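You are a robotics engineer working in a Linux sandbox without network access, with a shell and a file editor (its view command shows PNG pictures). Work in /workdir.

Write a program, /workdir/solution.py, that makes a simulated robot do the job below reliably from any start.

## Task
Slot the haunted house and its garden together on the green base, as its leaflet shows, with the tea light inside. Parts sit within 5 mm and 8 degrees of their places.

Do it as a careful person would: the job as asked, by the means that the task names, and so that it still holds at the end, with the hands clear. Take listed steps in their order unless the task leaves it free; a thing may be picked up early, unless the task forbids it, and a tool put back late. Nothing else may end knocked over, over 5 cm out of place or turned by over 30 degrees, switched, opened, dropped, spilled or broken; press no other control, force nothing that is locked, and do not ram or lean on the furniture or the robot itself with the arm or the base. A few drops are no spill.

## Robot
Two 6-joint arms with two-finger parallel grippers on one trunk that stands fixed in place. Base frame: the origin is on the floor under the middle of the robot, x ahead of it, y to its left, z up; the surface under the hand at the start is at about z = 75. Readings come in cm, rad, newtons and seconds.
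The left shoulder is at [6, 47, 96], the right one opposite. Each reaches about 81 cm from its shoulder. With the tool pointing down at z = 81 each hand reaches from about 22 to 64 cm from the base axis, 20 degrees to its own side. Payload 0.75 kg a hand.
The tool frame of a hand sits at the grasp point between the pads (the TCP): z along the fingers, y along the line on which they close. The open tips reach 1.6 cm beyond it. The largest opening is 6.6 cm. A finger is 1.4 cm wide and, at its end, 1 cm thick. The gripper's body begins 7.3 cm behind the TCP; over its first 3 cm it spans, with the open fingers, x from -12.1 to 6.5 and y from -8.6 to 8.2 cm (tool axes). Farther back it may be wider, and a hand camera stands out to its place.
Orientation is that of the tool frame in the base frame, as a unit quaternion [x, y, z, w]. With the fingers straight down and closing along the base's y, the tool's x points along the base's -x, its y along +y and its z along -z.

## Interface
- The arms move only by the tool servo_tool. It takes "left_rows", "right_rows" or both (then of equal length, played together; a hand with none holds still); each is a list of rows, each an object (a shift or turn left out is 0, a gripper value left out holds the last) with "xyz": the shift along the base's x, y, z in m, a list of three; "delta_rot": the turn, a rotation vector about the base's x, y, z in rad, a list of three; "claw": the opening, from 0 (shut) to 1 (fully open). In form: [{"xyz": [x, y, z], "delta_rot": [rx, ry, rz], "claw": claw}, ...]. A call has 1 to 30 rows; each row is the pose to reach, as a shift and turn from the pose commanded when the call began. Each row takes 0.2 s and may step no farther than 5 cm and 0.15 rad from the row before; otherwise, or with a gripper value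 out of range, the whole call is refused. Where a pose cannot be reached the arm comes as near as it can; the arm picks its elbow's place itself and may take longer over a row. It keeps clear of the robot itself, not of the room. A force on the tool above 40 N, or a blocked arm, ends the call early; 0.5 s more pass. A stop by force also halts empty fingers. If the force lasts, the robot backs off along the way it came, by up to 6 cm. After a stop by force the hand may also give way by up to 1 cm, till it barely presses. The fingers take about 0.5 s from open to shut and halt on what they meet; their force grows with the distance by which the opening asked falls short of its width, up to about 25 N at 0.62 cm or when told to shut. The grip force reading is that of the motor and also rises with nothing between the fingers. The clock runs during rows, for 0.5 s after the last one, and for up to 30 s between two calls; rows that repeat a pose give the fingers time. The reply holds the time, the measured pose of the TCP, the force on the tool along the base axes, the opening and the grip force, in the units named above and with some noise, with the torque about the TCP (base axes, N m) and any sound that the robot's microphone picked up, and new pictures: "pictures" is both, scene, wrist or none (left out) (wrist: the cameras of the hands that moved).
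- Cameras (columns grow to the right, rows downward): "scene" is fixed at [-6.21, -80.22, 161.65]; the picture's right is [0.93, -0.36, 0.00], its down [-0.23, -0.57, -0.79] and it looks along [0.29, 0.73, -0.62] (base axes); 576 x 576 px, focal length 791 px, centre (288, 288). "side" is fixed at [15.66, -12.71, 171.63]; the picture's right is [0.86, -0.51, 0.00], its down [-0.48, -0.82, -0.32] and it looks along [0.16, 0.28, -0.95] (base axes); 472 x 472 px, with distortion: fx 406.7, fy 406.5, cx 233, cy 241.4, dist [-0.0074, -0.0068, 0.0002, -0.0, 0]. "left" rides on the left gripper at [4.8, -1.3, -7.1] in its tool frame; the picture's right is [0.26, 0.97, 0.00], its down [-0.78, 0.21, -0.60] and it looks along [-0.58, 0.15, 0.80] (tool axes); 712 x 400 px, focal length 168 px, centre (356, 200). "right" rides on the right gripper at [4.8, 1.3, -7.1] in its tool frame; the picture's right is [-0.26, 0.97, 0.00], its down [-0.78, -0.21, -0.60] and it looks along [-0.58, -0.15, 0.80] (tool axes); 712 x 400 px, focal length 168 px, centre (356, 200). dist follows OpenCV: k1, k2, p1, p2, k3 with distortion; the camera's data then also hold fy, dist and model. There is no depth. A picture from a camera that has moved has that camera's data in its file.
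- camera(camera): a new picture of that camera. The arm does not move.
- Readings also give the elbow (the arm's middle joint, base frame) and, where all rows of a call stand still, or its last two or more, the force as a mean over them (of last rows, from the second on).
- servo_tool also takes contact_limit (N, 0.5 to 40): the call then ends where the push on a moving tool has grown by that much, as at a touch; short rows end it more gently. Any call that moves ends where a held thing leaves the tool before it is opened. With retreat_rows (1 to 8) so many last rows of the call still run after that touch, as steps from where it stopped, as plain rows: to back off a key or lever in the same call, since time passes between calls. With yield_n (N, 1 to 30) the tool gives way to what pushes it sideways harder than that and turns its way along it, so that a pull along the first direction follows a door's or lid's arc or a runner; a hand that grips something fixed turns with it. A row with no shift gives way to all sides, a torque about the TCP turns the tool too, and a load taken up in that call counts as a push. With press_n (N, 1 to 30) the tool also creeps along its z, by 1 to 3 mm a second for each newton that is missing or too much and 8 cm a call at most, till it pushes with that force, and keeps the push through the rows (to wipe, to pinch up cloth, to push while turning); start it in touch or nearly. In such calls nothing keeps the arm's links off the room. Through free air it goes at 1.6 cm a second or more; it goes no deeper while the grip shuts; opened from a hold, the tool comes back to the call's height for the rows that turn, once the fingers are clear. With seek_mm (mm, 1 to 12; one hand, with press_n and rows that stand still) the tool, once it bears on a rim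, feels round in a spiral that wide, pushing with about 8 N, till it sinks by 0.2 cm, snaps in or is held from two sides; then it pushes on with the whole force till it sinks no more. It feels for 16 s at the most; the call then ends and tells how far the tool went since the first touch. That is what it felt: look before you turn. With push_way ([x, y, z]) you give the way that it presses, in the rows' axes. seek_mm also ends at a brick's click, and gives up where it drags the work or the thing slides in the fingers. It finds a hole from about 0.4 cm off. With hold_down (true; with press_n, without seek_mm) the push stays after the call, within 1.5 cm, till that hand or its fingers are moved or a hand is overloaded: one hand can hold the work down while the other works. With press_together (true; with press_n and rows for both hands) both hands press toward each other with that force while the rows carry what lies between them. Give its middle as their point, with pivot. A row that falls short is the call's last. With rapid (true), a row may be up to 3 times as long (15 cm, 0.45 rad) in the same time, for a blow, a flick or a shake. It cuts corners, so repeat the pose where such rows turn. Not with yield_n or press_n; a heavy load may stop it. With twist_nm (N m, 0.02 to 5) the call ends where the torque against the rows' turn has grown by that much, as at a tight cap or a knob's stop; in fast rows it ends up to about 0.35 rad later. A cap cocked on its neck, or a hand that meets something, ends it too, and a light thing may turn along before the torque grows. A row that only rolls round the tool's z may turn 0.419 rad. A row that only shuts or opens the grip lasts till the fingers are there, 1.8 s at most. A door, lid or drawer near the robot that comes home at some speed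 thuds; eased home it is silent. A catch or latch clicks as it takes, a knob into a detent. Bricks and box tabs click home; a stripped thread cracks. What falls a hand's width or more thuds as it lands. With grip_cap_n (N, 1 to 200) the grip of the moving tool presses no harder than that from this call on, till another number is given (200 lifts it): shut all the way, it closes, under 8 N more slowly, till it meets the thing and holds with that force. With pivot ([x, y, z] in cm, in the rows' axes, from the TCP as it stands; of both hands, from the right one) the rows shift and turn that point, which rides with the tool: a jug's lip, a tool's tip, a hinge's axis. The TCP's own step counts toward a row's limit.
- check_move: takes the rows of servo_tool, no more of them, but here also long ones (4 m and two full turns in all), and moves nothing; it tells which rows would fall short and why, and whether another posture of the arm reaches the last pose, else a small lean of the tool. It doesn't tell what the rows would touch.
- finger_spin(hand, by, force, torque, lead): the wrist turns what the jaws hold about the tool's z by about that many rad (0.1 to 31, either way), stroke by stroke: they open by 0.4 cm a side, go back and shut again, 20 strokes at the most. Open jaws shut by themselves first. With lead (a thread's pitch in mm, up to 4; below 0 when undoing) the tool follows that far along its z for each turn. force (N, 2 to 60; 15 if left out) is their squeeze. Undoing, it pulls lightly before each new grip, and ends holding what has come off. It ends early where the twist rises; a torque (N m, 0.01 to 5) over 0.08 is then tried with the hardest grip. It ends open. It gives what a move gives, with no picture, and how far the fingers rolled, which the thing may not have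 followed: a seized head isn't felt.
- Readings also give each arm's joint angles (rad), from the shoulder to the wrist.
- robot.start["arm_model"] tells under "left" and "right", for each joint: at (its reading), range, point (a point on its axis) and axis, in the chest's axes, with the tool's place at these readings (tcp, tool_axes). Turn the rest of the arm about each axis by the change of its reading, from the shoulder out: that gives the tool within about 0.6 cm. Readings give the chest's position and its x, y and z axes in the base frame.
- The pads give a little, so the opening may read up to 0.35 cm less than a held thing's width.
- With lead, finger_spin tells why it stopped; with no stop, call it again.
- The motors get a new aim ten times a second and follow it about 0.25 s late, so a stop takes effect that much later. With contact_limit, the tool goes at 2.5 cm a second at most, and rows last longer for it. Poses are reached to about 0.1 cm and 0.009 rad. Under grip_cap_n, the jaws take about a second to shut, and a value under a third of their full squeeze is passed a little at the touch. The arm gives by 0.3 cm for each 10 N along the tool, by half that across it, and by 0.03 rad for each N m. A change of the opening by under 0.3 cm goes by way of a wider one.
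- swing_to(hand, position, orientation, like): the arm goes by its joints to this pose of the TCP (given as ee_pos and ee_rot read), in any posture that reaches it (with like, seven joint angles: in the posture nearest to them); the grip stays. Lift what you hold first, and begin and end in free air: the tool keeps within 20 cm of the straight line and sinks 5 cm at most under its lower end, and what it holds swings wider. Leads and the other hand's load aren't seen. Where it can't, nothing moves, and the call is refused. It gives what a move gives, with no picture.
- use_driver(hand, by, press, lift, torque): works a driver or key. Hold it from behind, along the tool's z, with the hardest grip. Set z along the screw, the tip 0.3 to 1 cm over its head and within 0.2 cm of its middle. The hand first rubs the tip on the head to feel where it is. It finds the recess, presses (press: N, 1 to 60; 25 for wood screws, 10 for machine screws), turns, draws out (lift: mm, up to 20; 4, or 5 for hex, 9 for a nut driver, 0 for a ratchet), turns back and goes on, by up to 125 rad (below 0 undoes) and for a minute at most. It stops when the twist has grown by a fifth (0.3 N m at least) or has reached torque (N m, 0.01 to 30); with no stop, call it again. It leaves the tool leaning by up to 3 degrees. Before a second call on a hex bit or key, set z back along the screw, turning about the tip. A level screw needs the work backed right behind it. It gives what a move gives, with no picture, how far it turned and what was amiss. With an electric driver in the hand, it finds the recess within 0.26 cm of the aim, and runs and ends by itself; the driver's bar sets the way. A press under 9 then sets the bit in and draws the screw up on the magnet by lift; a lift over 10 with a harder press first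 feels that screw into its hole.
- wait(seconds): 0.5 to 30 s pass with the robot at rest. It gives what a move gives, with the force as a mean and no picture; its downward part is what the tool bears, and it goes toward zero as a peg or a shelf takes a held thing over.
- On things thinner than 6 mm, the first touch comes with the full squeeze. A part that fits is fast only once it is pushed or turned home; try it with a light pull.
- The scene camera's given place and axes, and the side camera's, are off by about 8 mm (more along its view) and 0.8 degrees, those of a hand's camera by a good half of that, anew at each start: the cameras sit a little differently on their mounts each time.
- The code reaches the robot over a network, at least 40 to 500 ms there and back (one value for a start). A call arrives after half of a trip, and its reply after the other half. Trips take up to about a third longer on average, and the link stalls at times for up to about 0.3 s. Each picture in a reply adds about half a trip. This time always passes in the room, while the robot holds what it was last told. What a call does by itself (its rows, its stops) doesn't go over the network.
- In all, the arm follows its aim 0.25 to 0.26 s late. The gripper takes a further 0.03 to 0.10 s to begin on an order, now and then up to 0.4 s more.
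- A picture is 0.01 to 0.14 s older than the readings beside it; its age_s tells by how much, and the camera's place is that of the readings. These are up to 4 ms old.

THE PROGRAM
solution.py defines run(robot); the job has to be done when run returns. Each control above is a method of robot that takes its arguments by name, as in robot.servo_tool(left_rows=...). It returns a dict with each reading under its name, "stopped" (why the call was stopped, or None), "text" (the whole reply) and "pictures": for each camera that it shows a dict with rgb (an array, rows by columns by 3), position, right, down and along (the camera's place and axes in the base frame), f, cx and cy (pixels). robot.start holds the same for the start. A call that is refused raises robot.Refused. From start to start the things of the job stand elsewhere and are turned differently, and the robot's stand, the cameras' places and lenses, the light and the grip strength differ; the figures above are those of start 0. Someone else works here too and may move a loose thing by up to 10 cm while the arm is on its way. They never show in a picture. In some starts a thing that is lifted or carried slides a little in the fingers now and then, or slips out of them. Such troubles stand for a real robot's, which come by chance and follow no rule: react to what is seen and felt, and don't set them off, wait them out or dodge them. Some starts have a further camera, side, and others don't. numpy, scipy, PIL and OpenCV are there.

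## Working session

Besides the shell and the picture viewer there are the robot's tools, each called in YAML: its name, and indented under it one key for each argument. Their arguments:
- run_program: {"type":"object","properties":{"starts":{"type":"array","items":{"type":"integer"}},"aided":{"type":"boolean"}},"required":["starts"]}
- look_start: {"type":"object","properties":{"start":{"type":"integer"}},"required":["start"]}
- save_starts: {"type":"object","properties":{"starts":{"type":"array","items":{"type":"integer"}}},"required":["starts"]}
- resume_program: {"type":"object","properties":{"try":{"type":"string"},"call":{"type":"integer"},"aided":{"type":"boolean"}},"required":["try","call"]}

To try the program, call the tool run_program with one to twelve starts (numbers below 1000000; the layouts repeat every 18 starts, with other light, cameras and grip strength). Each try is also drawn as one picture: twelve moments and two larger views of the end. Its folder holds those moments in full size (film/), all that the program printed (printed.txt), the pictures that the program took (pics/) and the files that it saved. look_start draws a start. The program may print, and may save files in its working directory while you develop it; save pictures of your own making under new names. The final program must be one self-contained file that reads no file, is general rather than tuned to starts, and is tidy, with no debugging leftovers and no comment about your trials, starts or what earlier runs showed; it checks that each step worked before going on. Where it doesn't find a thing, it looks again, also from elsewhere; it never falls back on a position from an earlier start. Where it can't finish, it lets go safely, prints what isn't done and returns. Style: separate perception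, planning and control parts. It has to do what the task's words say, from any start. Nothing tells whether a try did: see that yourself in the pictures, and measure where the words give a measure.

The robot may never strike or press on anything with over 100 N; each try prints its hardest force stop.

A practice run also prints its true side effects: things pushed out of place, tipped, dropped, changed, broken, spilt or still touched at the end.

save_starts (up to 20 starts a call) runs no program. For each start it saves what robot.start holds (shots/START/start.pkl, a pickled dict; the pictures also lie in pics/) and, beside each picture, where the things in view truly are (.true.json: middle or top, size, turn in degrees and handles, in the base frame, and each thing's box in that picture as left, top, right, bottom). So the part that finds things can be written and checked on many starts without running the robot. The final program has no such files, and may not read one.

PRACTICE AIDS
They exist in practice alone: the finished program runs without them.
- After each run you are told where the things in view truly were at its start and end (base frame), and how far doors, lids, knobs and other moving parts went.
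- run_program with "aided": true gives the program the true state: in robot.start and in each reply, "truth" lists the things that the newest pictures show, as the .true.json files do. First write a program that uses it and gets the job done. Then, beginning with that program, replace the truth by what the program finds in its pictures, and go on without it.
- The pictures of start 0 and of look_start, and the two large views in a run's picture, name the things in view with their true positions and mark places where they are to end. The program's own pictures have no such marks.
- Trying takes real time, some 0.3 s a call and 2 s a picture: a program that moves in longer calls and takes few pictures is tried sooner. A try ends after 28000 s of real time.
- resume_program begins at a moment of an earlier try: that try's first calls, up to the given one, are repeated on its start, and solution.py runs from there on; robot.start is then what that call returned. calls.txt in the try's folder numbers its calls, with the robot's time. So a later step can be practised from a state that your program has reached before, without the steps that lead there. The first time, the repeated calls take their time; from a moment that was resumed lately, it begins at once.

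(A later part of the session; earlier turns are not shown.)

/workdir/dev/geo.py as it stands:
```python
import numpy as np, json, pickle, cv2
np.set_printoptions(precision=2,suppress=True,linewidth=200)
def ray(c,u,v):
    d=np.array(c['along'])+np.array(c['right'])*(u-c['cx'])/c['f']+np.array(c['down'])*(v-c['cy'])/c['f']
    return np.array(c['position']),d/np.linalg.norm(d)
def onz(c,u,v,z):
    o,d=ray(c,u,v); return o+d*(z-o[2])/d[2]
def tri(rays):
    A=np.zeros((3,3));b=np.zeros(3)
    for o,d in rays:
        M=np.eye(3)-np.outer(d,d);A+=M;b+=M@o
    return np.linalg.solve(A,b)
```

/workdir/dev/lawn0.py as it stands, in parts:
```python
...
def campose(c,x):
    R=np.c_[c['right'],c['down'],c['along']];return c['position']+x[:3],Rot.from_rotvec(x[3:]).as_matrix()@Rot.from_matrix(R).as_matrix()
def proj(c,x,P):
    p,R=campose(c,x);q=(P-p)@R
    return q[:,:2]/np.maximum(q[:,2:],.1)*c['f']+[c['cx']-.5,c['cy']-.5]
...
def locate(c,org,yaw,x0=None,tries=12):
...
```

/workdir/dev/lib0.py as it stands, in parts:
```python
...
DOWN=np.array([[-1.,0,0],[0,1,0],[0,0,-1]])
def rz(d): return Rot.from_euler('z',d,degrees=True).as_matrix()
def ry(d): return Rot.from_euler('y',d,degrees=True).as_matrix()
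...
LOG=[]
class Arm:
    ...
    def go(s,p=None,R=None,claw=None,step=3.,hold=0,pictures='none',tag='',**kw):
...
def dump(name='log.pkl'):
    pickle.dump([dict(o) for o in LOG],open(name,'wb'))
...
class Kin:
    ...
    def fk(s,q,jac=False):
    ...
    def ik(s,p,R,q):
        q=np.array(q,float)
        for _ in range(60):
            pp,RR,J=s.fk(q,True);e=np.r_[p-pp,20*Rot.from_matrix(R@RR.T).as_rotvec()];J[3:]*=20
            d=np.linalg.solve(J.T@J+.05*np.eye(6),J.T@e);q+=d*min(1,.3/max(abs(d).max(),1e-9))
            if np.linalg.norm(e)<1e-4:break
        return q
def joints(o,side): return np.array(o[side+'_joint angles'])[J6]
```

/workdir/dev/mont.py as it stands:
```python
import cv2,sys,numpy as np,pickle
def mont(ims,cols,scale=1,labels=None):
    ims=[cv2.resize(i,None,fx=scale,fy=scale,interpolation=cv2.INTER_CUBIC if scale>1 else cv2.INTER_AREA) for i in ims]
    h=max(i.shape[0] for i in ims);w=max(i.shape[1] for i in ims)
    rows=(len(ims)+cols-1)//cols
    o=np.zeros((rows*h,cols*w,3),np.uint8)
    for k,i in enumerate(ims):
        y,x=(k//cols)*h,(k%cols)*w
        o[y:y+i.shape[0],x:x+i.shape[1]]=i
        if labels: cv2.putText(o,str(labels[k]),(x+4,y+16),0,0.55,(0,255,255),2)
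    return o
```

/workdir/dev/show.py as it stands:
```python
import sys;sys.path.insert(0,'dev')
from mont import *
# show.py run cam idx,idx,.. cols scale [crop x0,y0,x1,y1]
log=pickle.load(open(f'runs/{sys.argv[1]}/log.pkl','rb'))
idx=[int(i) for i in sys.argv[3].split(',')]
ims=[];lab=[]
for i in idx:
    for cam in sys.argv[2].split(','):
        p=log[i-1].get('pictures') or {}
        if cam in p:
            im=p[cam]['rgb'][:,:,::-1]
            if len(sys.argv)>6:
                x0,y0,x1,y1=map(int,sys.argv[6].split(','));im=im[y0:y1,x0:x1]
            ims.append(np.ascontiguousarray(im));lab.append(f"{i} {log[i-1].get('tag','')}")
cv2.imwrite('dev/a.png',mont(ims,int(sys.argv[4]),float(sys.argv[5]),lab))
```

run_program:
  starts: [6]
  aided: true

```text
start 6: the program ran to its end; ended at 106 s after 48 calls; force stops 0; side effects: none; picture: runs/006_start6/film.png
truly, at the start (base frame, cm): slotted lawn base middle [28.4, 16.5, 75.7], turned -90.0 degrees; rear house wall middle [42.5, 39.5, 81.2], turned -90.0 degrees; door house wall middle [38.3, 39.5, 81.2], turned -90.0 degrees; short house wall middle [34.1, 39.5, 78.8], turned -90.0 degrees; short house wall middle [29.9, 39.5, 78.8], turned -90.0 degrees; plywood bat middle [30.8, -12.8, 77.2], turned -90.0 degrees; forked tree middle [39.2, -4.8, 80.9], turned -90.0 degrees; tall tree middle [39.2, -13.4, 80.9], turned -90.0 degrees; plywood moon middle [43.4, -9.0, 81.5], turned -90.0 degrees; plywood ghost middle [35.0, -13.0, 78.8], turned -90.0 degrees; plywood gravestone middle [30.8, -4.8, 77.9], turned -90.0 degrees; picket fence middle [25.7, 39.5, 77.4], turned -90.0 degrees; picket fence middle [21.5, 39.5, 77.4], turned -90.0 degrees; garden gate middle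 [35.0, -4.8, 78.3], turned -90.0 degrees; wooden pumpkin middle [19.9, -4.2, 76.3], turned 129.0 degrees; wooden pumpkin middle [34.2, -20.6, 76.8], turned 35.0 degrees
truly, at the end (base frame, cm): slotted lawn base middle [28.4, 16.5, 75.7], turned -90.0 degrees; rear house wall middle [42.5, 39.5, 81.2], turned -90.0 degrees; door house wall middle [38.3, 39.5, 81.2], turned -90.0 degrees; short house wall middle [34.1, 39.5, 78.8], turned -90.0 degrees; short house wall middle [29.9, 39.5, 78.8], turned -90.0 degrees; plywood bat middle [30.8, -12.8, 77.2], turned -90.0 degrees; forked tree middle [39.2, -4.8, 80.9], turned -90.0 degrees; tall tree middle [39.2, -13.4, 80.9], turned -90.0 degrees; plywood moon middle [43.4, -9.0, 81.5], turned -90.0 degrees; plywood ghost middle [35.0, -13.0, 78.8], turned -90.0 degrees; plywood gravestone middle [30.8, -4.8, 77.9], turned -90.0 degrees; picket fence middle [25.7, 39.5, 77.4], turned -90.0 degrees; picket fence middle [21.5, 39.5, 77.4], turned -90.0 degrees; garden gate middle [35.0, -4.8, 78.3], turned -90.0 degrees; wooden pumpkin middle [19.9, -4.2, 76.3], turned 129.0 degrees; wooden pumpkin middle [34.2, -20.6, 76.8], turned 35.0 degrees
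6 cmd [32. -9. 95.] err [ 0.2  -0.21  0.72] [-0.344  0.344  0.229] F [-0.8, -0.4, 1.5] gap 6.61 0.1 
30 v right t 67.7 cmd [26. -5. 85.] err [0.32 0.05 1.11] [-0.356  0.196  0.368] F [0.5, 1.4, 1.6] gap 6.61 0.1 
31 v right t 69.3 cmd [ 26. -13.  85.] err [-0.37 -0.04  0.42] [-1.437  0.449  0.748] F [0.8, 4.8, -2.9] gap 6.61 0.0 
32 v right t 71.4 cmd [22. -9. 84.] err [-0.26 -0.28  0.61] [-1.146  0.573  0.344] F [-3.5, -4.0, 0.2] gap 6.61 0.0 
33 pump right t 73.1 cmd [20. -4. 81.] err [ 0.2  -0.66  0.61] [-1.146  0.344  0.229] F [-1.5, -5.2, 1.1] gap 6.61 0.0 
34 pump right t 74.5 cmd [20. -4. 81.] err [ 0.4  -0.35  0.11] [ -6.356  12.782 -23.801] F [1.8, 7.3, -2.0] gap 6.61 0.2 
35 pump right t 75.4 cmd [20. -5. 81.] err [0.4  0.63 0.11] [-15.644  12.81  -68.191] F [3.4, 6.9, -3.0] gap 6.61 0.1 
36 v right t 78.8 cmd [ 27. -20.  84.] err [-0.32  0.72  0.48] [-24.023  14.39  -63.778] F [-2.2, -1.3, -1.8] gap 6.61 0.0 
37 pump right t 80.9 cmd [ 33. -21.  81.] err [-0.02  0.74  0.45] [ 22.869  14.187 -63.9  ] F [2.5, 2.9, -1.6] gap 6.61 0.1 
38 pump right t 83.1 cmd [ 34. -21.  82.] err [-0.66  0.91  0.69] [-17.257   6.979 -66.863] F [-3.9, -3.9, 1.7] gap 6.61 0.1 
39 v right t 84.8 cmd [ 31. -15.  88.] err [0.06 0.76 0.19] [ -6.676  15.218 -68.367] F [3.2, 5.1, -1.8] gap 4.99 0.1 
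40 v right t 87.2 cmd [ 34. -10.  93.] err [0.03 0.59 0.76] [-15.528 -21.912 -64.613] F [-3.6, -7.2, -1.1] gap 3.32 0.1 
41 v right t 88.9 cmd [30. -6. 88.] err [0.14 0.57 0.74] [-15.953 -22.334 -63.81 ] F [-3.3, -8.3, 0.1] gap 1.99 0.2 
42 v right t 90.8 cmd [32. -4. 94.] err [-0.12  1.02 -0.29] [-16.381  12.649 -67.22 ] F [2.4, 7.3, 0.1] gap 1.01 0.1 
43 v right t 92.8 cmd [26.  6. 90.] err [0.07 0.65 0.42] [-15.538  12.597 -67.017] F [-2.4, -8.2, -0.7] gap 0.41 0.0 
44 v right t 94.5 cmd [27. 12. 88.] err [-0.39  0.86  0.25] [-15.755  29.044 -61.108] F [-1.2, -2.8, 0.8] gap 6.61 0.1 
45 v right t 96.4 cmd [30.  4. 92.] err [-1.02  3.08 -0.79] [ -4.904  10.84  -55.994] F [-0.3, -3.1, 0.9] gap 6.61 0.1 
46 v right t 99.9 cmd [28. -2. 92.] err [-1.08  3.06 -1.63] [ -5.342  17.095 -54.987] F [5.7, 7.7, -0.1] gap 6.61 0.1 
47 v right t 101.4 cmd [34. -6. 94.] err [-3.83  4.97 -2.5 ] [  5.271  15.979 -31.464] F [5.0, 6.8, 0.7] gap 6.61 0.1 
48 v right t 103.2 cmd [ 36. -12.  94.] err [-3.44  4.86 -2.23] [ -6.021  22.528 -30.112] F [5.5, 6.1, 0.4] gap 6.61 0.0 
49 v right t 105.9 cmd [ 30. -10.  95.] err [-3.34  4.67 -2.1 ] [-17.527  18.783 -29.181] F [3.1, 5.6, 0.6] gap 6.61 0.1
```

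```bash
cd /workdir; python3 - <<'E'
import pickle
log=pickle.load(open('runs/006_start6/log.pkl','rb'))
base=set(log[0].keys())
for i,o in enumerate(log):
    ex=[l for l in o['text'].split('\n') if not l.split(':')[0] in base and 'mean force' not in l and 'allow a turn' not in l]
    if ex: print(i+1,o['right_joint angles'],ex)
E
grep -a skip runs/006_start6/printed.txt; python3 dev/show.py 006_start6 left 4,5,6,7,9,11,16,17,19 3 0.93
```

```text
34 [1.306, 0.483, 0.0, 1.78, -0.202, 0.754, 1.079] ["right hand out of reach, approached as far as the arm can: row 4 (row 4: the arm would meet the robot's body; short by 0.1 cm and 0.087 rad)"]
35 [1.306, 0.482, 0.0, 1.782, -0.202, 0.754, 1.079] ["right hand out of reach, approached as far as the arm can: row 1 (row 1: the arm would meet the robot's body; short by 0.2 cm and 0.14 rad)"]
45 [1.22, 1.091, 0.0, 0.265, -0.155, 1.785, 1.377] ['right hand out of reach, approached as far as the arm can: row 6 (row 6: the arm is stretched; short by 1.0 cm and 0.087 rad)']
47 [0.976, 0.62, 0.0, 1.166, 0.297, 1.367, 3.039] ['right hand out of reach, approached as far as the arm can: row 4 (row 4: joint 6 at its end (1 is at the shoulder); short by 1.0 cm and 0.122 rad)']
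```

View /workdir/dev/a.png

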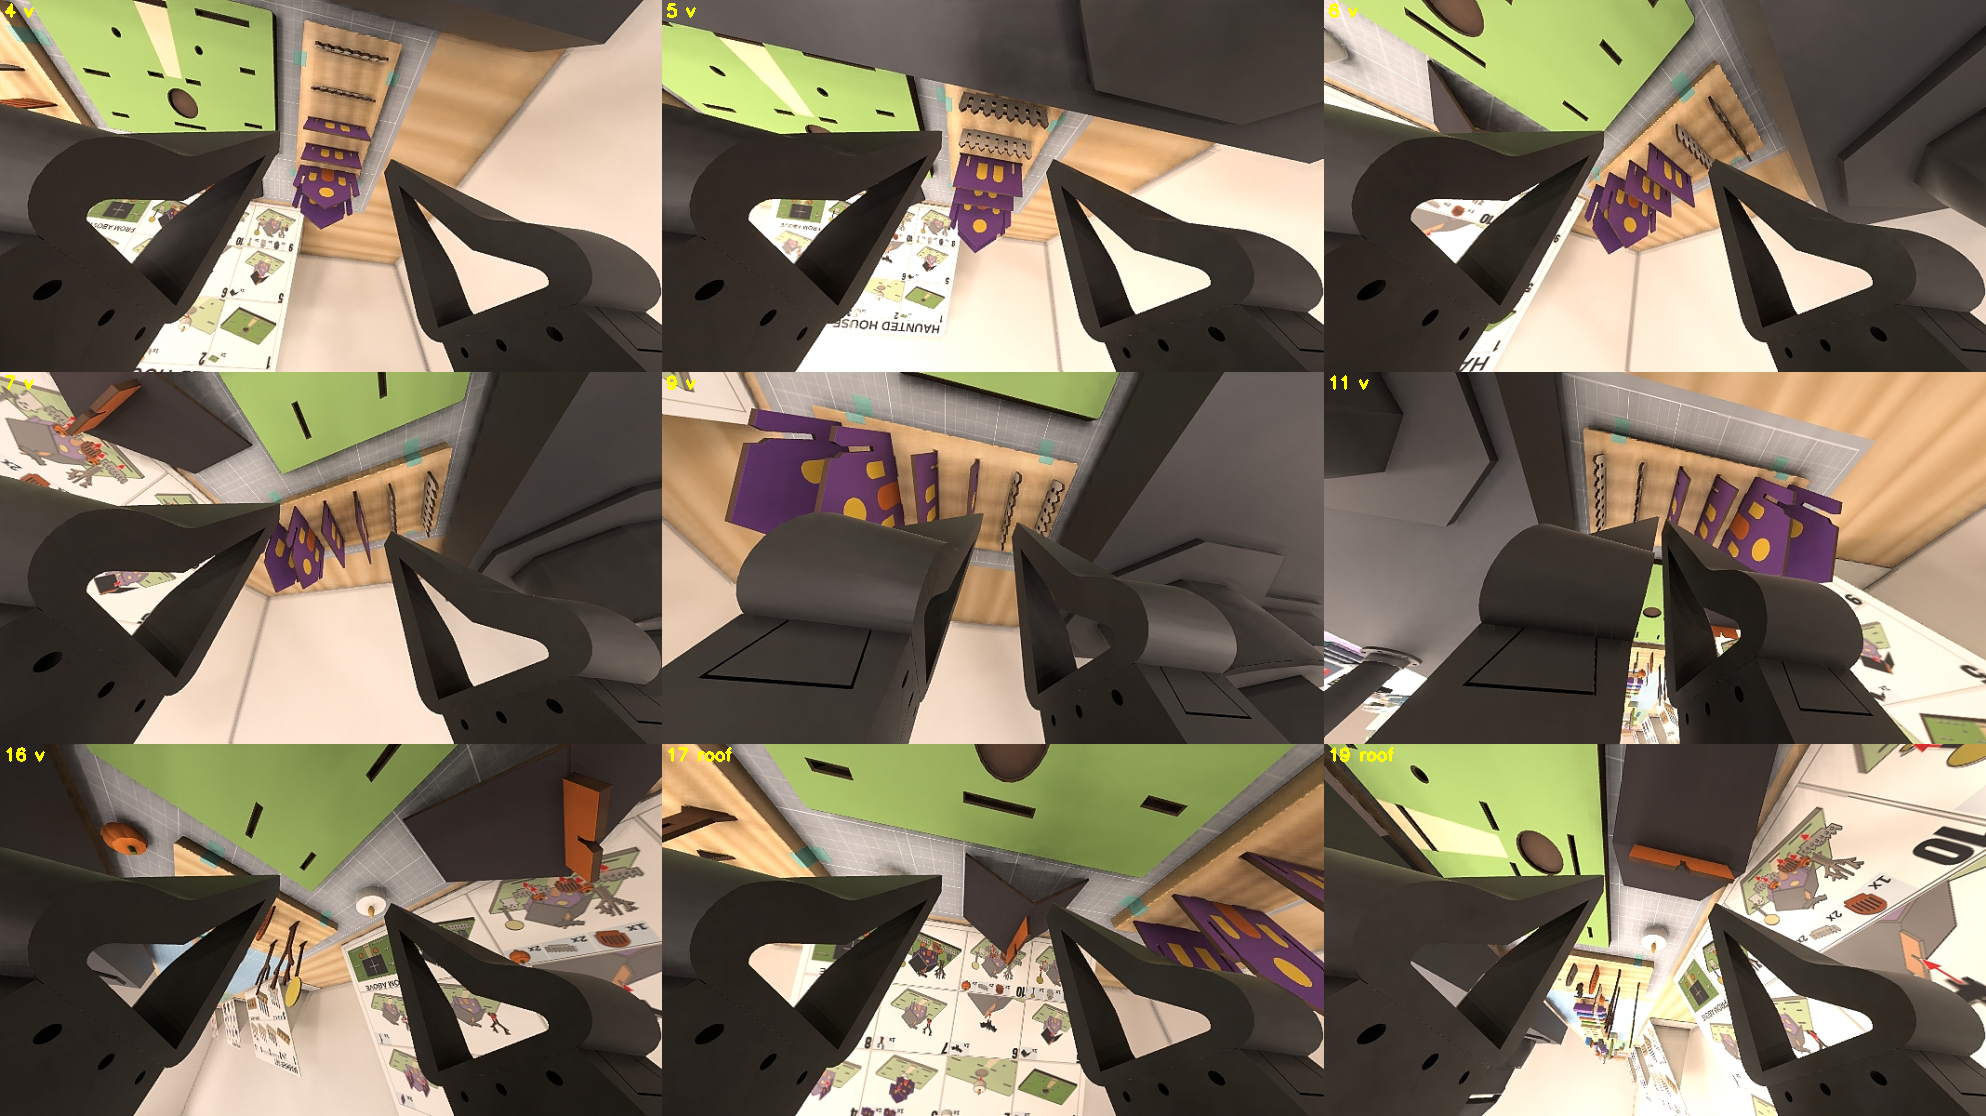

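```bash
cd /workdir; cat > dev/an4.py <<'E'
from lawn0 import *
log=pickle.load(open('runs/006_start6/log.pkl','rb'))
out={}
for i,o in enumerate(log):
    for s in('left','right'):
        c=(o.get('pictures') or {}).get(s)
        if c is None: continue
        sc,x=locate(c,np.array([28.4,16.5,76.5]),0,tries=8)
        out[i+1,s]=(sc,x);print(i+1,s,sc,x[:3],np.degrees(x[3:]))
pickle.dump(out,open('dev/an4.pkl','wb'))
E
time python3 dev/an4.py; cat > dev/rect1.py <<'E'
from lawn0 import *
from mont import mont
log=pickle.load(open('runs/006_start6/log.pkl','rb'));out=pickle.load(open('dev/an4.pkl','rb'))
def rect(k,o,U,V,w,h,S):
    c=log[k[0]-1]['pictures'][k[1]];x=out[k][1]
    a,b=np.meshgrid(np.arange(int(w*S))/S,np.arange(int(h*S))/S)
    P=np.array(o)+a.reshape(-1,1)*U+b.reshape(-1,1)*V
    u=proj(c,x,P).astype(np.float32).reshape(*a.shape,2)
    im=cv2.remap(c['rgb'][...,::-1].copy(),u[...,0],u[...,1],cv2.INTER_CUBIC)
    return im
if __name__=='__main__':
    ims=[rect(k,o,[0,-1,0],[-1,0,0],24,34,25) for k,o in(((4,'left'),(49,51,76.5)),((28,'right'),(49,3,76.5)),((29,'right'),(49,3,76.5)))]
    cv2.imwrite('dev/a.png',mont(ims,3))
E
python3 dev/rect1.py
```

```text
1 left 273 [ 0.37  0.37 -0.04] [-1.79 -0.12 -4.85]
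1 right 134 [ 0.69  0.15 -0.36] [-1.49  0.01 -3.71]
3 left 350 [ 0.28  0.44 -0.07] [-1.76  0.09 -4.88]
4 left 282 [ 0.4   0.45 -0.05] [-1.82 -0.48 -4.5 ]
5 left 133 [ 0.33  0.48 -0.09] [ 0.36  0.21 -4.38]
6 left 128 [0.05 0.63 0.02] [ 0.06  0.93 -4.26]
7 left 65 [-0.31  0.71  0.02] [ 0.1   1.79 -4.34]
8 left 115 [-0.4   0.65  0.2 ] [-1.05 -0.27 -4.49]
9 left 20 [-0.17  0.1   0.07] [ 0.94  0.47 -4.38]
10 left 152 [-0.03  0.44  0.18] [-1.5  -1.13 -4.56]
11 left 94 [ -0.09  -0.02 -19.73] [ -0.01 -90.72 -28.25]
12 left 142 [ 0.12 -0.33  0.17] [-1.35 -0.08 -4.45]
13 left 302 [ 0.25 -0.4   0.13] [-1.6  -1.96 -3.96]
14 left 242 [ 0.47 -0.26  0.23] [-1.1  -2.17 -3.52]
15 left 102 [ 0.36 -0.17  0.22] [-1.29 -1.76 -3.83]
16 left 92 [ 0.48 -0.24  0.11] [-0.28 -1.05 -3.99]
17 left 131 [0.42 0.56 0.01] [ 0.58 -0.02 -4.21]
18 left 34 [0.4 0.  0. ] [-0.51  0.12 -4.69]
19 left 145 [ 0.33 -0.19 -0.02] [-1.67 -0.33 -4.24]
20 left 10 [0.69 0.09 0.31] [ 0.24 -0.63 -4.08]
21 left 66 [ 0.4  -0.21 -0.07] [-1.49 -0.01 -4.57]
22 left 274 [0.38 0.42 0.07] [-1.36  0.27 -4.41]
23 left 337 [0.2  0.87 0.04] [-1.07  0.42 -4.48]
24 left 267 [-0.42  0.72 -0.07] [-0.85  0.05 -4.4 ]
25 left 341 [-0.35  0.69  0.15] [-1.77 -1.7  -4.02]
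26 left 356 [0.58 0.55 0.03] [-1.53 -1.47 -3.93]
27 left 351 [ 0.49  0.35 -0.12] [-1.98 -0.51 -5.16]
28 right 159 [ 0.29  0.4  -0.29] [-1.57 -0.27 -3.93]
29 right 152 [-27.27   0.13 -26.49] [  3.83 -70.25  -0.31]
30 right 108 [ 0.99  0.27 -0.09] [ 0.55 -0.89 -3.91]
31 right 48 [-15.42   2.94   0.15] [ -5.75 -13.25 -16.64]
32 right 21 [ 0.75 -0.52 -5.16] [11.1   3.35 -1.05]
33 right 40 [-2.08  9.03  3.37] [-31.21  -5.   -17.26]
34 right 47 [  0.    -0.   -10.78] [50.24  2.74 -1.09]
35 right 37 [-2.95  1.43 -1.2 ] [-2.19 -4.77 -7.59]
36 right 0 [0. 0. 0.] [0. 0. 0.]
37 right 0 [0. 0. 0.] [0. 0. 0.]
38 right 0 [0. 0. 0.] [0. 0. 0.]
39 right 0 [0. 0. 0.] [0. 0. 0.]
40 right 33 [ 0.34  0.   -0.45] [-0.73 -2.28 -3.59]
41 right 79 [ 0.54  0.3  -0.58] [-0.7  -1.91 -3.57]
42 right 199 [ 0.57  0.49 -0.27] [-0.74  0.01 -3.94]
43 right 254 [ 0.74  0.34 -0.37] [-0.8   0.24 -3.9 ]
44 right 249 [ 0.77  0.42 -0.36] [-0.63  1.13 -3.78]
45 right 166 [ 0.86  0.01 -0.53] [-0.92 -0.03 -3.84]
46 right 85 [ 0.26 -0.57 -0.39] [-2.21  0.28 -3.06]
47 right 137 [ 0.47 -0.58 -0.86] [-1.88  1.98 -3.09]
48 right 41 [ 0.94 -0.77  0.13] [-1.95  1.37 -2.85]
49 right 116 [ 0.7   0.25 -0.49] [-2.67  0.44 -3.38]
real	0m27.562s
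user	0m27.514s
sys	0m0.148s
```

View /workdir/dev/a.png

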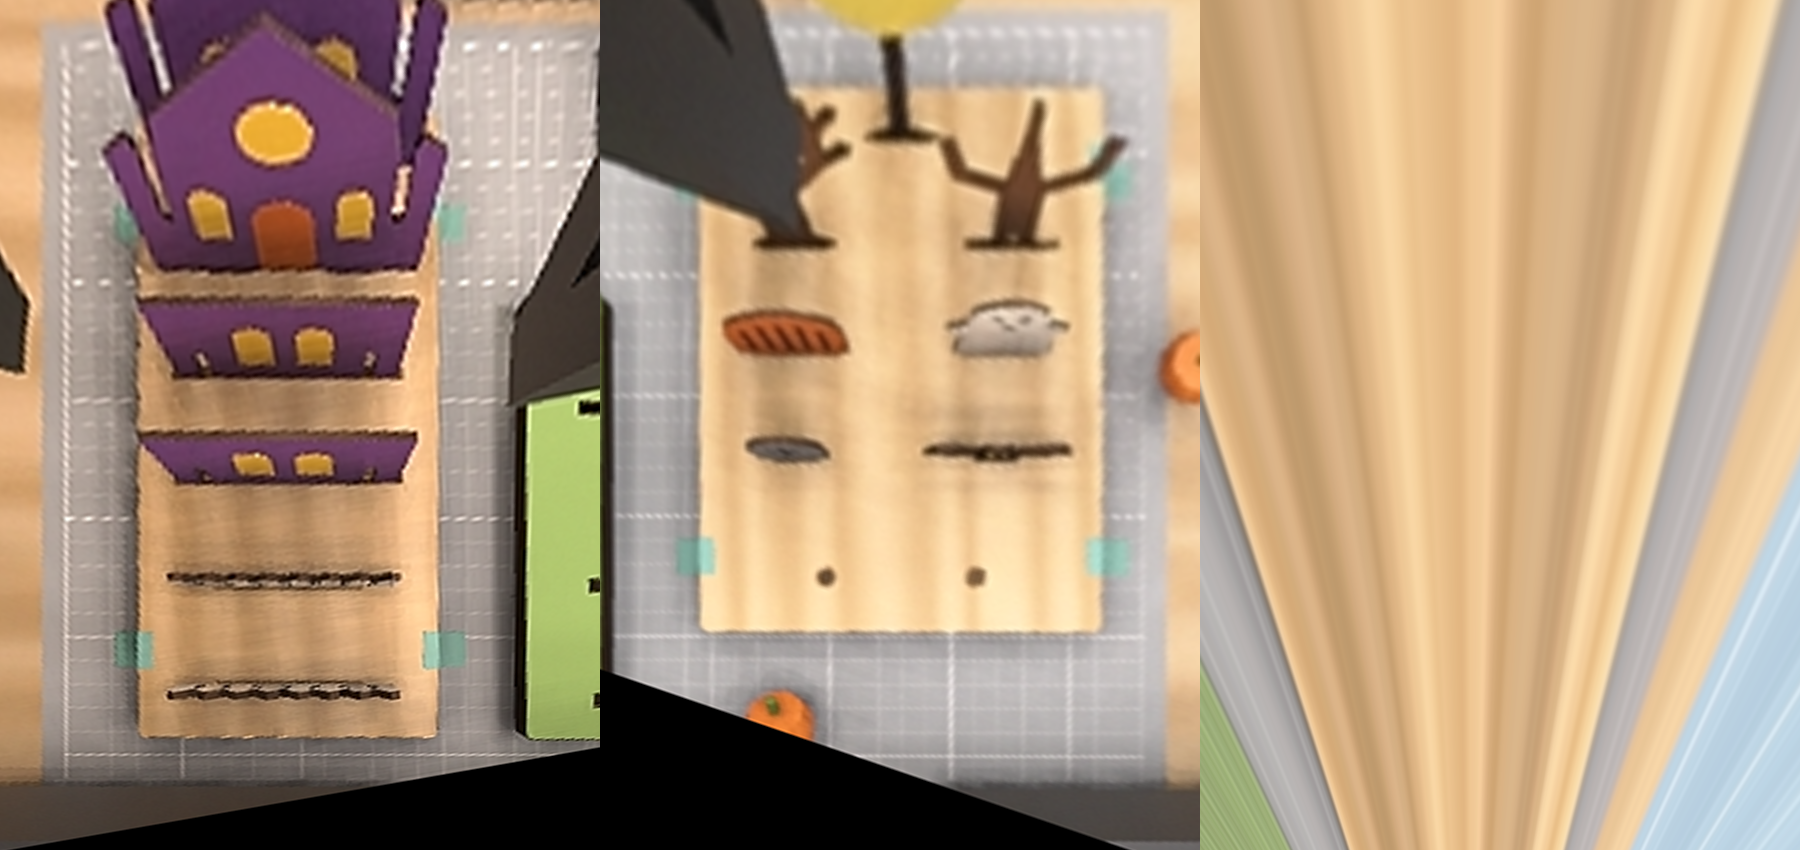

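```bash
cd /workdir; cat > dev/an5.py <<'E'
from lawn0 import *
from lib0 import *
log=pickle.load(open('runs/006_start6/log.pkl','rb'));out=pickle.load(open('dev/an4.pkl','rb'))
np.set_printoptions(linewidth=220,formatter={'float':lambda v:'%5.2f'%v})
cal={}
for s in('left','right'):
    K=Kin(log[0]['arm_model'][s],np.array([0,0,96.]))
    D=[];M=[]
    for (i,ss),(sc,x) in out.items():
        if ss!=s: continue
        c=log[i-1]['pictures'][s];q=joints(log[i-1],s);p,R=K.fk(q);pc,Rc=campose(c,x*0)
        M.append(np.r_[R.T@(pc-p),Rot.from_matrix(R.T@Rc).as_rotvec(),p-log[i-1][s+'_ee_pos']])
        if sc>105 and abs(x[:3]).max()<2: D.append((i,q,*campose(c,x),sc))
    M=np.array(M);print(s,'mount',['%.4f'%v for v in M.mean(0)],M.std(0)*10);m0=M.mean(0)
    def pred(z,q):
        p,R,J=K.fk(q,True)
        sag=np.zeros(6)
        sag[1:]=z[12:17]*J[2,1:]/30
        p,R=K.fk(q+z[:6]+sag)
        return p+R@(m0[:3]+z[6:9]),R@Rot.from_rotvec(z[9:12]).as_matrix()@Rot.from_rotvec(m0[3:6]).as_matrix()
    def res(z):
        r=[]
        for i,q,pc,Rc,sc in D:
            p,R=pred(z,q);r.append(np.r_[(pc-p)*10,np.degrees(Rot.from_matrix(Rc@R.T).as_rotvec())])
        return np.array(r)
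    for sg in (1e-5,.02):
        sig=np.r_[[.06]*6,[.27]*3,[.005]*3,[sg]*5]
        r=least_squares(lambda z:np.r_[(res(z)/[1,1,1,.3,.3,.3]).ravel(),z/sig],np.zeros(17),loss='soft_l1')
        z=r.x;print(np.degrees(z[:6]),z[6:9],np.degrees(z[9:12]),np.degrees(z[12:]),'rms',res(z).std(0))
        if sg<.001: cal[s]=z[:6]
    for d,e in zip(D,res(z)): print(d[0],d[4],e)
print({k:[round(float(a),4) for a in v] for k,v in cal.items()})
E
python3 dev/an5.py
```

```text
left mount ['4.7783', '-1.3067', '-7.0429', '-0.5440', '-0.4188', '1.2640', '-0.0300', '0.0194', '0.0017'] [ 1.01  0.91  0.87  0.01  0.01  0.01  0.62  0.55  0.56]
[-0.39 -0.30  0.43  1.27 -0.57 -5.45] [-0.56  0.04  0.01] [ 0.30 -0.35  0.02] [-0.00  0.00  0.00  0.00 -0.00] rms [ 0.97  0.41  0.89  0.11  0.23  0.06]
[-0.39 -0.52  0.87  1.24 -0.57 -5.44] [-0.56  0.03  0.02] [ 0.30 -0.30  0.02] [-0.17  0.48  0.19  0.27 -0.00] rms [ 0.96  0.37  0.81  0.10  0.25  0.06]
1 273 [ 0.29  0.23  0.17  0.01  0.20 -0.13]
3 350 [-0.33  0.26 -0.11  0.03  0.07 -0.05]
4 282 [ 0.61  0.48  0.06 -0.16 -0.01  0.01]
5 133 [ 0.14 -0.07 -0.25 -0.02 -0.04  0.06]
6 128 [-0.05 -0.12 -0.13  0.01  0.00  0.07]
8 115 [ 0.11  0.38 -0.28  0.04  0.10  0.06]
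10 152 [-3.47 -1.07  0.63  0.10 -0.85  0.01]
12 142 [-0.82  0.40  3.18  0.22 -0.11  0.04]
13 302 [ 0.63  0.32  0.13 -0.19  0.02 -0.04]
14 242 [-0.11 -0.29  0.17 -0.03 -0.05  0.01]
17 131 [-0.27 -0.16 -0.12 -0.08 -0.40 -0.01]
19 145 [-0.16  0.49 -0.78 -0.17  0.08 -0.03]
22 274 [-0.09 -0.31 -0.73  0.07 -0.06  0.09]
23 337 [ 0.00  0.06  0.08 -0.04  0.05 -0.04]
24 267 [-0.01  0.21 -0.16 -0.04 -0.06  0.04]
25 341 [-1.42  0.22  0.11  0.01 -0.34 -0.05]
26 356 [ 0.81 -0.09 -0.16  0.01  0.26  0.02]
27 351 [ 0.83  0.06  0.12 -0.16  0.15 -0.11]
right mount ['4.8624', '1.1719', '-7.1776', '-0.4489', '-0.5823', '1.7595', '0.0068', '-0.0009', '-0.0052'] [ 0.94  0.72  0.79  0.01  0.01  0.01  0.55  0.57  0.56]
[-0.40  0.50 -0.72 -0.03  1.41  3.36] [-0.27  0.21  0.34] [ 0.31 -0.49 -0.00] [-0.00  0.00  0.00  0.00  0.00] rms [ 1.22  0.84  0.53  0.19  0.22  0.12]
[-0.40  0.26 -0.12 -0.06  1.41  3.37] [-0.26  0.22  0.32] [ 0.28 -0.43 -0.00] [-0.14  0.57  0.50  0.01  0.00] rms [ 1.14  0.82  0.47  0.20  0.23  0.09]
1 134 [-0.00  0.52  0.41  0.01 -0.10 -0.00]
28 159 [-2.65  1.40  0.72 -0.15 -0.52 -0.08]
30 108 [ 0.31 -0.76 -0.02 -0.03  0.09  0.08]
42 199 [-0.33  0.47  0.59  0.00 -0.21 -0.09]
43 254 [ 0.85 -0.11 -0.17 -0.02  0.21  0.12]
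44 249 [ 0.88 -0.17 -0.12 -0.02  0.16  0.11]
45 166 [ 1.22 -0.88  0.31  0.11  0.12  0.13]
47 137 [-0.20  0.00 -0.77  0.10  0.16 -0.04]
49 116 [-1.29  1.65 -0.48 -0.60 -0.23 -0.11]
{'left': [-0.0068, -0.0053, 0.0074, 0.0222, -0.01, -0.0952], 'right': [-0.007, 0.0088, -0.0125, -0.0005, 0.0246, 0.0586]}
```

```bash
cd /workdir; cat > dev/e5.py <<'E'
OFF={'left': [-0.0068, -0.0053, 0.0074, 0.0222, -0.01, -0.0952], 'right': [-0.007, 0.0088, -0.0125, -0.0005, 0.0246, 0.0586]}
def run(robot):
    LOG.append(dict(robot.start,tag='start'))
    A={s:Arm(robot,s) for s in('left','right')}
    K={s:Kin(robot.start['arm_model'][s],np.array([0,0,96.])) for s in A}
    for a in A.values(): a.R=DOWN
    def true(s): return K[s].fk(joints(A[s].last,s)+OFF[s])
    def to(s,p,R,n=1,**k):
        a=A[s]
        for i in range(n):
            tp,tR=true(s);last=i==n-1
            q=K[s].ik(np.array(p,float),R,joints(a.last,s)+OFF[s])-OFF[s]
            mp,mR=K[s].fk(joints(a.last,s));gp,gR=K[s].fk(q)
            dR=Rot.from_matrix(mR@a.R.T)
            if i==0 and np.linalg.norm(gp-mp)>6: o=a.go(gp+BIAS[s][0],BIAS[s][1]@gR,**(k if last else {x:y for x,y in k.items() if x=='claw'}))
            else: o=a.go(a.p+gp-mp,a.R@mR.T@gR,**(k if last else {x:y for x,y in k.items() if x=='claw'}))
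            mp,mR=K[s].fk(joints(a.last,s));BIAS[s]=(a.p-mp,a.R@mR.T)
        tp,tR=true(s);print('   true err',tp-p,np.degrees(Rot.from_matrix(tR@R.T).as_rotvec()))
        return o
    BIAS={s:(np.zeros(3),np.eye(3)) for s in A}
    to('right',[30,-25,105],DOWN)
    for s,v,parts in (('left','right',[('rear',42.5,39.5,86.3,11.4),('door',38.3,39.5,86.3,11.4),('short',34.1,39.5,82,6.6),('fence',25.7,39.5,79.7,3.9)]),
                      ('right','left',[('moon',43.4,-9,87,12),('tall',39.2,-13.4,84.5,11),('fork',39.2,-4.8,81.5,11),('ghost',35,-13,82.4,6.6),('gate',35,-4.8,81.4,5.6),('bat',30.8,-12.8,79.2,3.3),('grave',30.8,-4.8,80.6,4.8)])):
        sg=1 if s=='left' else -1
        Rg=rz(-90*sg)@DOWN
        Rv=rz(90*sg)@ry(-75)@DOWN
        to(s,[32,30*sg,105],DOWN)
        to(v,[32,-12*sg,104],Rv,claw=1)
        for k,(name,x,y,z,h) in enumerate(parts):
            to(s,[x,y,max(z+9,93)],Rg,claw=.3)
            to(s,[x,y,z+4],Rg,n=2)
            to(s,[x,y,z],Rg,n=2,pictures='wrist',tag='pre '+name)
            A[s].go(claw=0,hold=3,pictures='wrist',tag='shut '+name)
            to(s,[x,y,z+3.5],Rg,step=.7,pictures='wrist',tag='up '+name)
            to(s,[x,y,102],Rg)
            to(s,[32,12*sg,107],DOWN,n=2)
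            zb=107-(z-75.5)
            for dz in ([2,h-3] if h>7 else [h/2]):
                to(v,[32,(12-7-(h>7)*1.5)*sg,zb+dz+2.6],Rv,n=1,pictures='wrist',hold=2,tag='show '+name)
            to(v,[32,-10*sg,106],Rv)
            if s=='left':
                to(s,[30+3*k,57,100],DOWN);to(s,[30+3*k,57,z+.5],DOWN)
            else:
                to(s,[26+3*k,-28,100],DOWN);to(s,[26+3*k,-25,z+2],DOWN)
            A[s].go(claw=.6,hold=3,pictures='wrist',tag='drop '+name)
            to(s,true(s)[0]*[1,1,0]+[0,0,100],DOWN)
        to(v,[30,-25*sg,108],DOWN)
    dump()
E
cat dev/lib0.py dev/e5.py > solution.py
```

```text
(no output)
```

run_program:
  starts: [6]
  aided: true

```text
start 6: the program ran to its end; ended at 335 s after 188 calls; force stops 1, the hardest at 61 N; side effects: none; picture: runs/007_start6/film.png
truly, at the start (base frame, cm): slotted lawn base middle [28.4, 16.5, 75.7], turned -90.0 degrees; rear house wall middle [42.5, 39.5, 81.2], turned -90.0 degrees; door house wall middle [38.3, 39.5, 81.2], turned -90.0 degrees; short house wall middle [34.1, 39.5, 78.8], turned -90.0 degrees; short house wall middle [29.9, 39.5, 78.8], turned -90.0 degrees; plywood bat middle [30.8, -12.8, 77.2], turned -90.0 degrees; forked tree middle [39.2, -4.8, 80.9], turned -90.0 degrees; tall tree middle [39.2, -13.4, 80.9], turned -90.0 degrees; plywood moon middle [43.4, -9.0, 81.5], turned -90.0 degrees; plywood ghost middle [35.0, -13.0, 78.8], turned -90.0 degrees; plywood gravestone middle [30.8, -4.8, 77.9], turned -90.0 degrees; picket fence middle [25.7, 39.5, 77.4], turned -90.0 degrees; picket fence middle [21.5, 39.5, 77.4], turned -90.0 degrees; garden gate middle [35.0, -4.8, 78.3], turned -90.0 degrees; wooden pumpkin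 middle [19.9, -4.2, 76.3], turned 129.0 degrees; wooden pumpkin middle [34.2, -20.6, 76.8], turned 35.0 degrees
truly, at the end (base frame, cm): slotted lawn base middle [28.4, 16.5, 75.7], turned -90.0 degrees; rear house wall middle [30.9, 57.0, 75.1], turned 2.0 degrees; door house wall middle [34.4, 59.3, 75.5], turned -13.0 degrees; short house wall middle [42.0, 58.7, 75.4], turned -54.0 degrees; short house wall middle [29.9, 39.5, 78.8], turned -90.0 degrees; plywood bat middle [41.5, -23.1, 75.1], turned 180.0 degrees; forked tree middle [36.5, -20.1, 76.1], turned 134.0 degrees; tall tree middle [29.4, -26.3, 78.3], turned -180.0 degrees; plywood moon middle [32.4, -21.8, 75.1], turned 73.0 degrees; plywood ghost middle [40.1, -27.9, 75.1], turned -78.0 degrees; plywood gravestone middle [48.3, -25.9, 75.1], turned -72.0 degrees; picket fence middle [39.5, 59.8, 75.8], turned 0.0 degrees; picket fence middle [21.5, 39.5, 77.4], turned -90.0 degrees; garden gate middle [41.1, -23.3, 75.4], turned 67.0 degrees; wooden pumpkin middle [19.9, -4.2, 76.3], turned 129.0 degrees; wooden pumpkin middle [31.6, -20.0, 76.3], turned -70.0 degrees
ue err [-0.102 -0.022 -0.256] [-0.035 -0.098  0.567]
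176  right t 309.3 cmd [30.545 -4.638 80.486] err [-0.015  0.318  0.524] [-0.638  0.688  0.525] F [0.1, 0.7, 1.1] gap 1.97 0.0 
177 pre grave right t 310.1 cmd [30.648 -4.756 80.134] err [-0.148  0.416  0.576] [-0.41   0.765  0.682] F [0.5, 1.1, 1.4] gap 1.97 0.1 
   true err [-0.166  0.043 -0.029] [0.241 0.031 0.144]
178 shut grave right t 311.8 cmd [30.648 -4.756 80.134] err [-0.048  0.306  0.566] [-0.322  0.526  0.595] F [1.3, 2.3, 4.3] gap 0.18 24.5 
179 up grave right t 313.7 cmd [30.651 -4.781 83.671] err [-0.371 -0.619 -1.191] [-2.509  1.786  0.302] F [-0.4, -1.3, -2.8] gap 0.18 24.3 
   true err [-0.296 -0.829 -1.531] [-2.059  1.092 -0.232]
180  right t 315.7 cmd [ 30.956  -3.921 103.075] err [ 0.154  0.181 -0.985] [-2.185  1.897 -0.096] F [-0.4, 0.3, -2.1] gap 0.18 25.0 
   true err [0.561 0.61  0.037] [ 0.103  0.135 -0.511]
181  right t 318.7 cmd [ 31.651 -11.765 107.984] err [ 0.019  0.955 -0.324] [-1.149  0.835  0.874] F [2.9, 6.1, 1.4] gap 0.18 24.9 
182  right t 319.5 cmd [ 31.859 -12.588 107.284] err [ 0.091  0.728 -0.164] [-0.728  0.779  0.529] F [4.3, 6.2, 2.3] gap 0.18 25.1 
   true err [ 0.074 -0.137  0.18 ] [ 0.313 -0.169 -0.296]
183 show grave left t 321.5 cmd [ 30.124  -5.517 101.904] err [1.226 0.917 5.106] [-1.941  0.413  1.067] F [-3.5, 4.3, -0.4] gap 6.59 0.1 
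   true err [-0.158  0.62   0.222] [ 0.109 -0.791 -0.268]
184  left t 323.2 cmd [ 30.365   8.896 100.786] err [1.345 0.454 5.394] [-2.212  1.225  1.254] F [3.8, -3.5, -0.3] gap 6.59 0.1 
   true err [ 0.17  -0.425  0.262] [-0.29   0.938  0.153]
185  right t 325.4 cmd [ 43.928 -28.446 100.093] err [-0.198  0.096  0.597] [0.258 0.3   0.02 ] F [0.6, 0.7, 2.0] gap 0.18 25.1 
   true err [-0.299 -0.633  0.753] [ 1.084 -0.518 -0.576]
186  right t 327.4 cmd [ 44.186 -24.807  82.019] err [ 0.434 -0.023  1.231] [0.569 0.183 0.023] F [1.2, -1.3, 6.0] gap 0.18 24.9 
   true err [ 0.724 -0.243  0.578] [ 0.264 -0.27  -0.102]
187 drop grave right t 329.0 cmd [ 44.186 -24.807  82.019] err [ 0.374 -0.033  0.861] [ 0.335  0.406 -0.212] F [0.6, -0.4, 1.5] gap 3.97 0.0 
188  right t 330.9 cmd [ 44.149 -24.826  98.778] err [-0.009 -0.094 -1.048] [-0.724  1.81   0.008] F [0.3, -0.7, -3.0] gap 3.97 0.1 
   true err [-0.55   0.142 -2.279] [-1.3    1.939  0.114]
189  left t 334.5 cmd [ 28.769  24.709 102.758] err [1.011 0.621 5.552] [ 2.091 -2.507 -0.669] F [-3.0, 3.5, -3.3] gap 6.59 0.0 
   true err [-0.474  0.114  0.078] [ 4.244 -3.714 -1.913]
```

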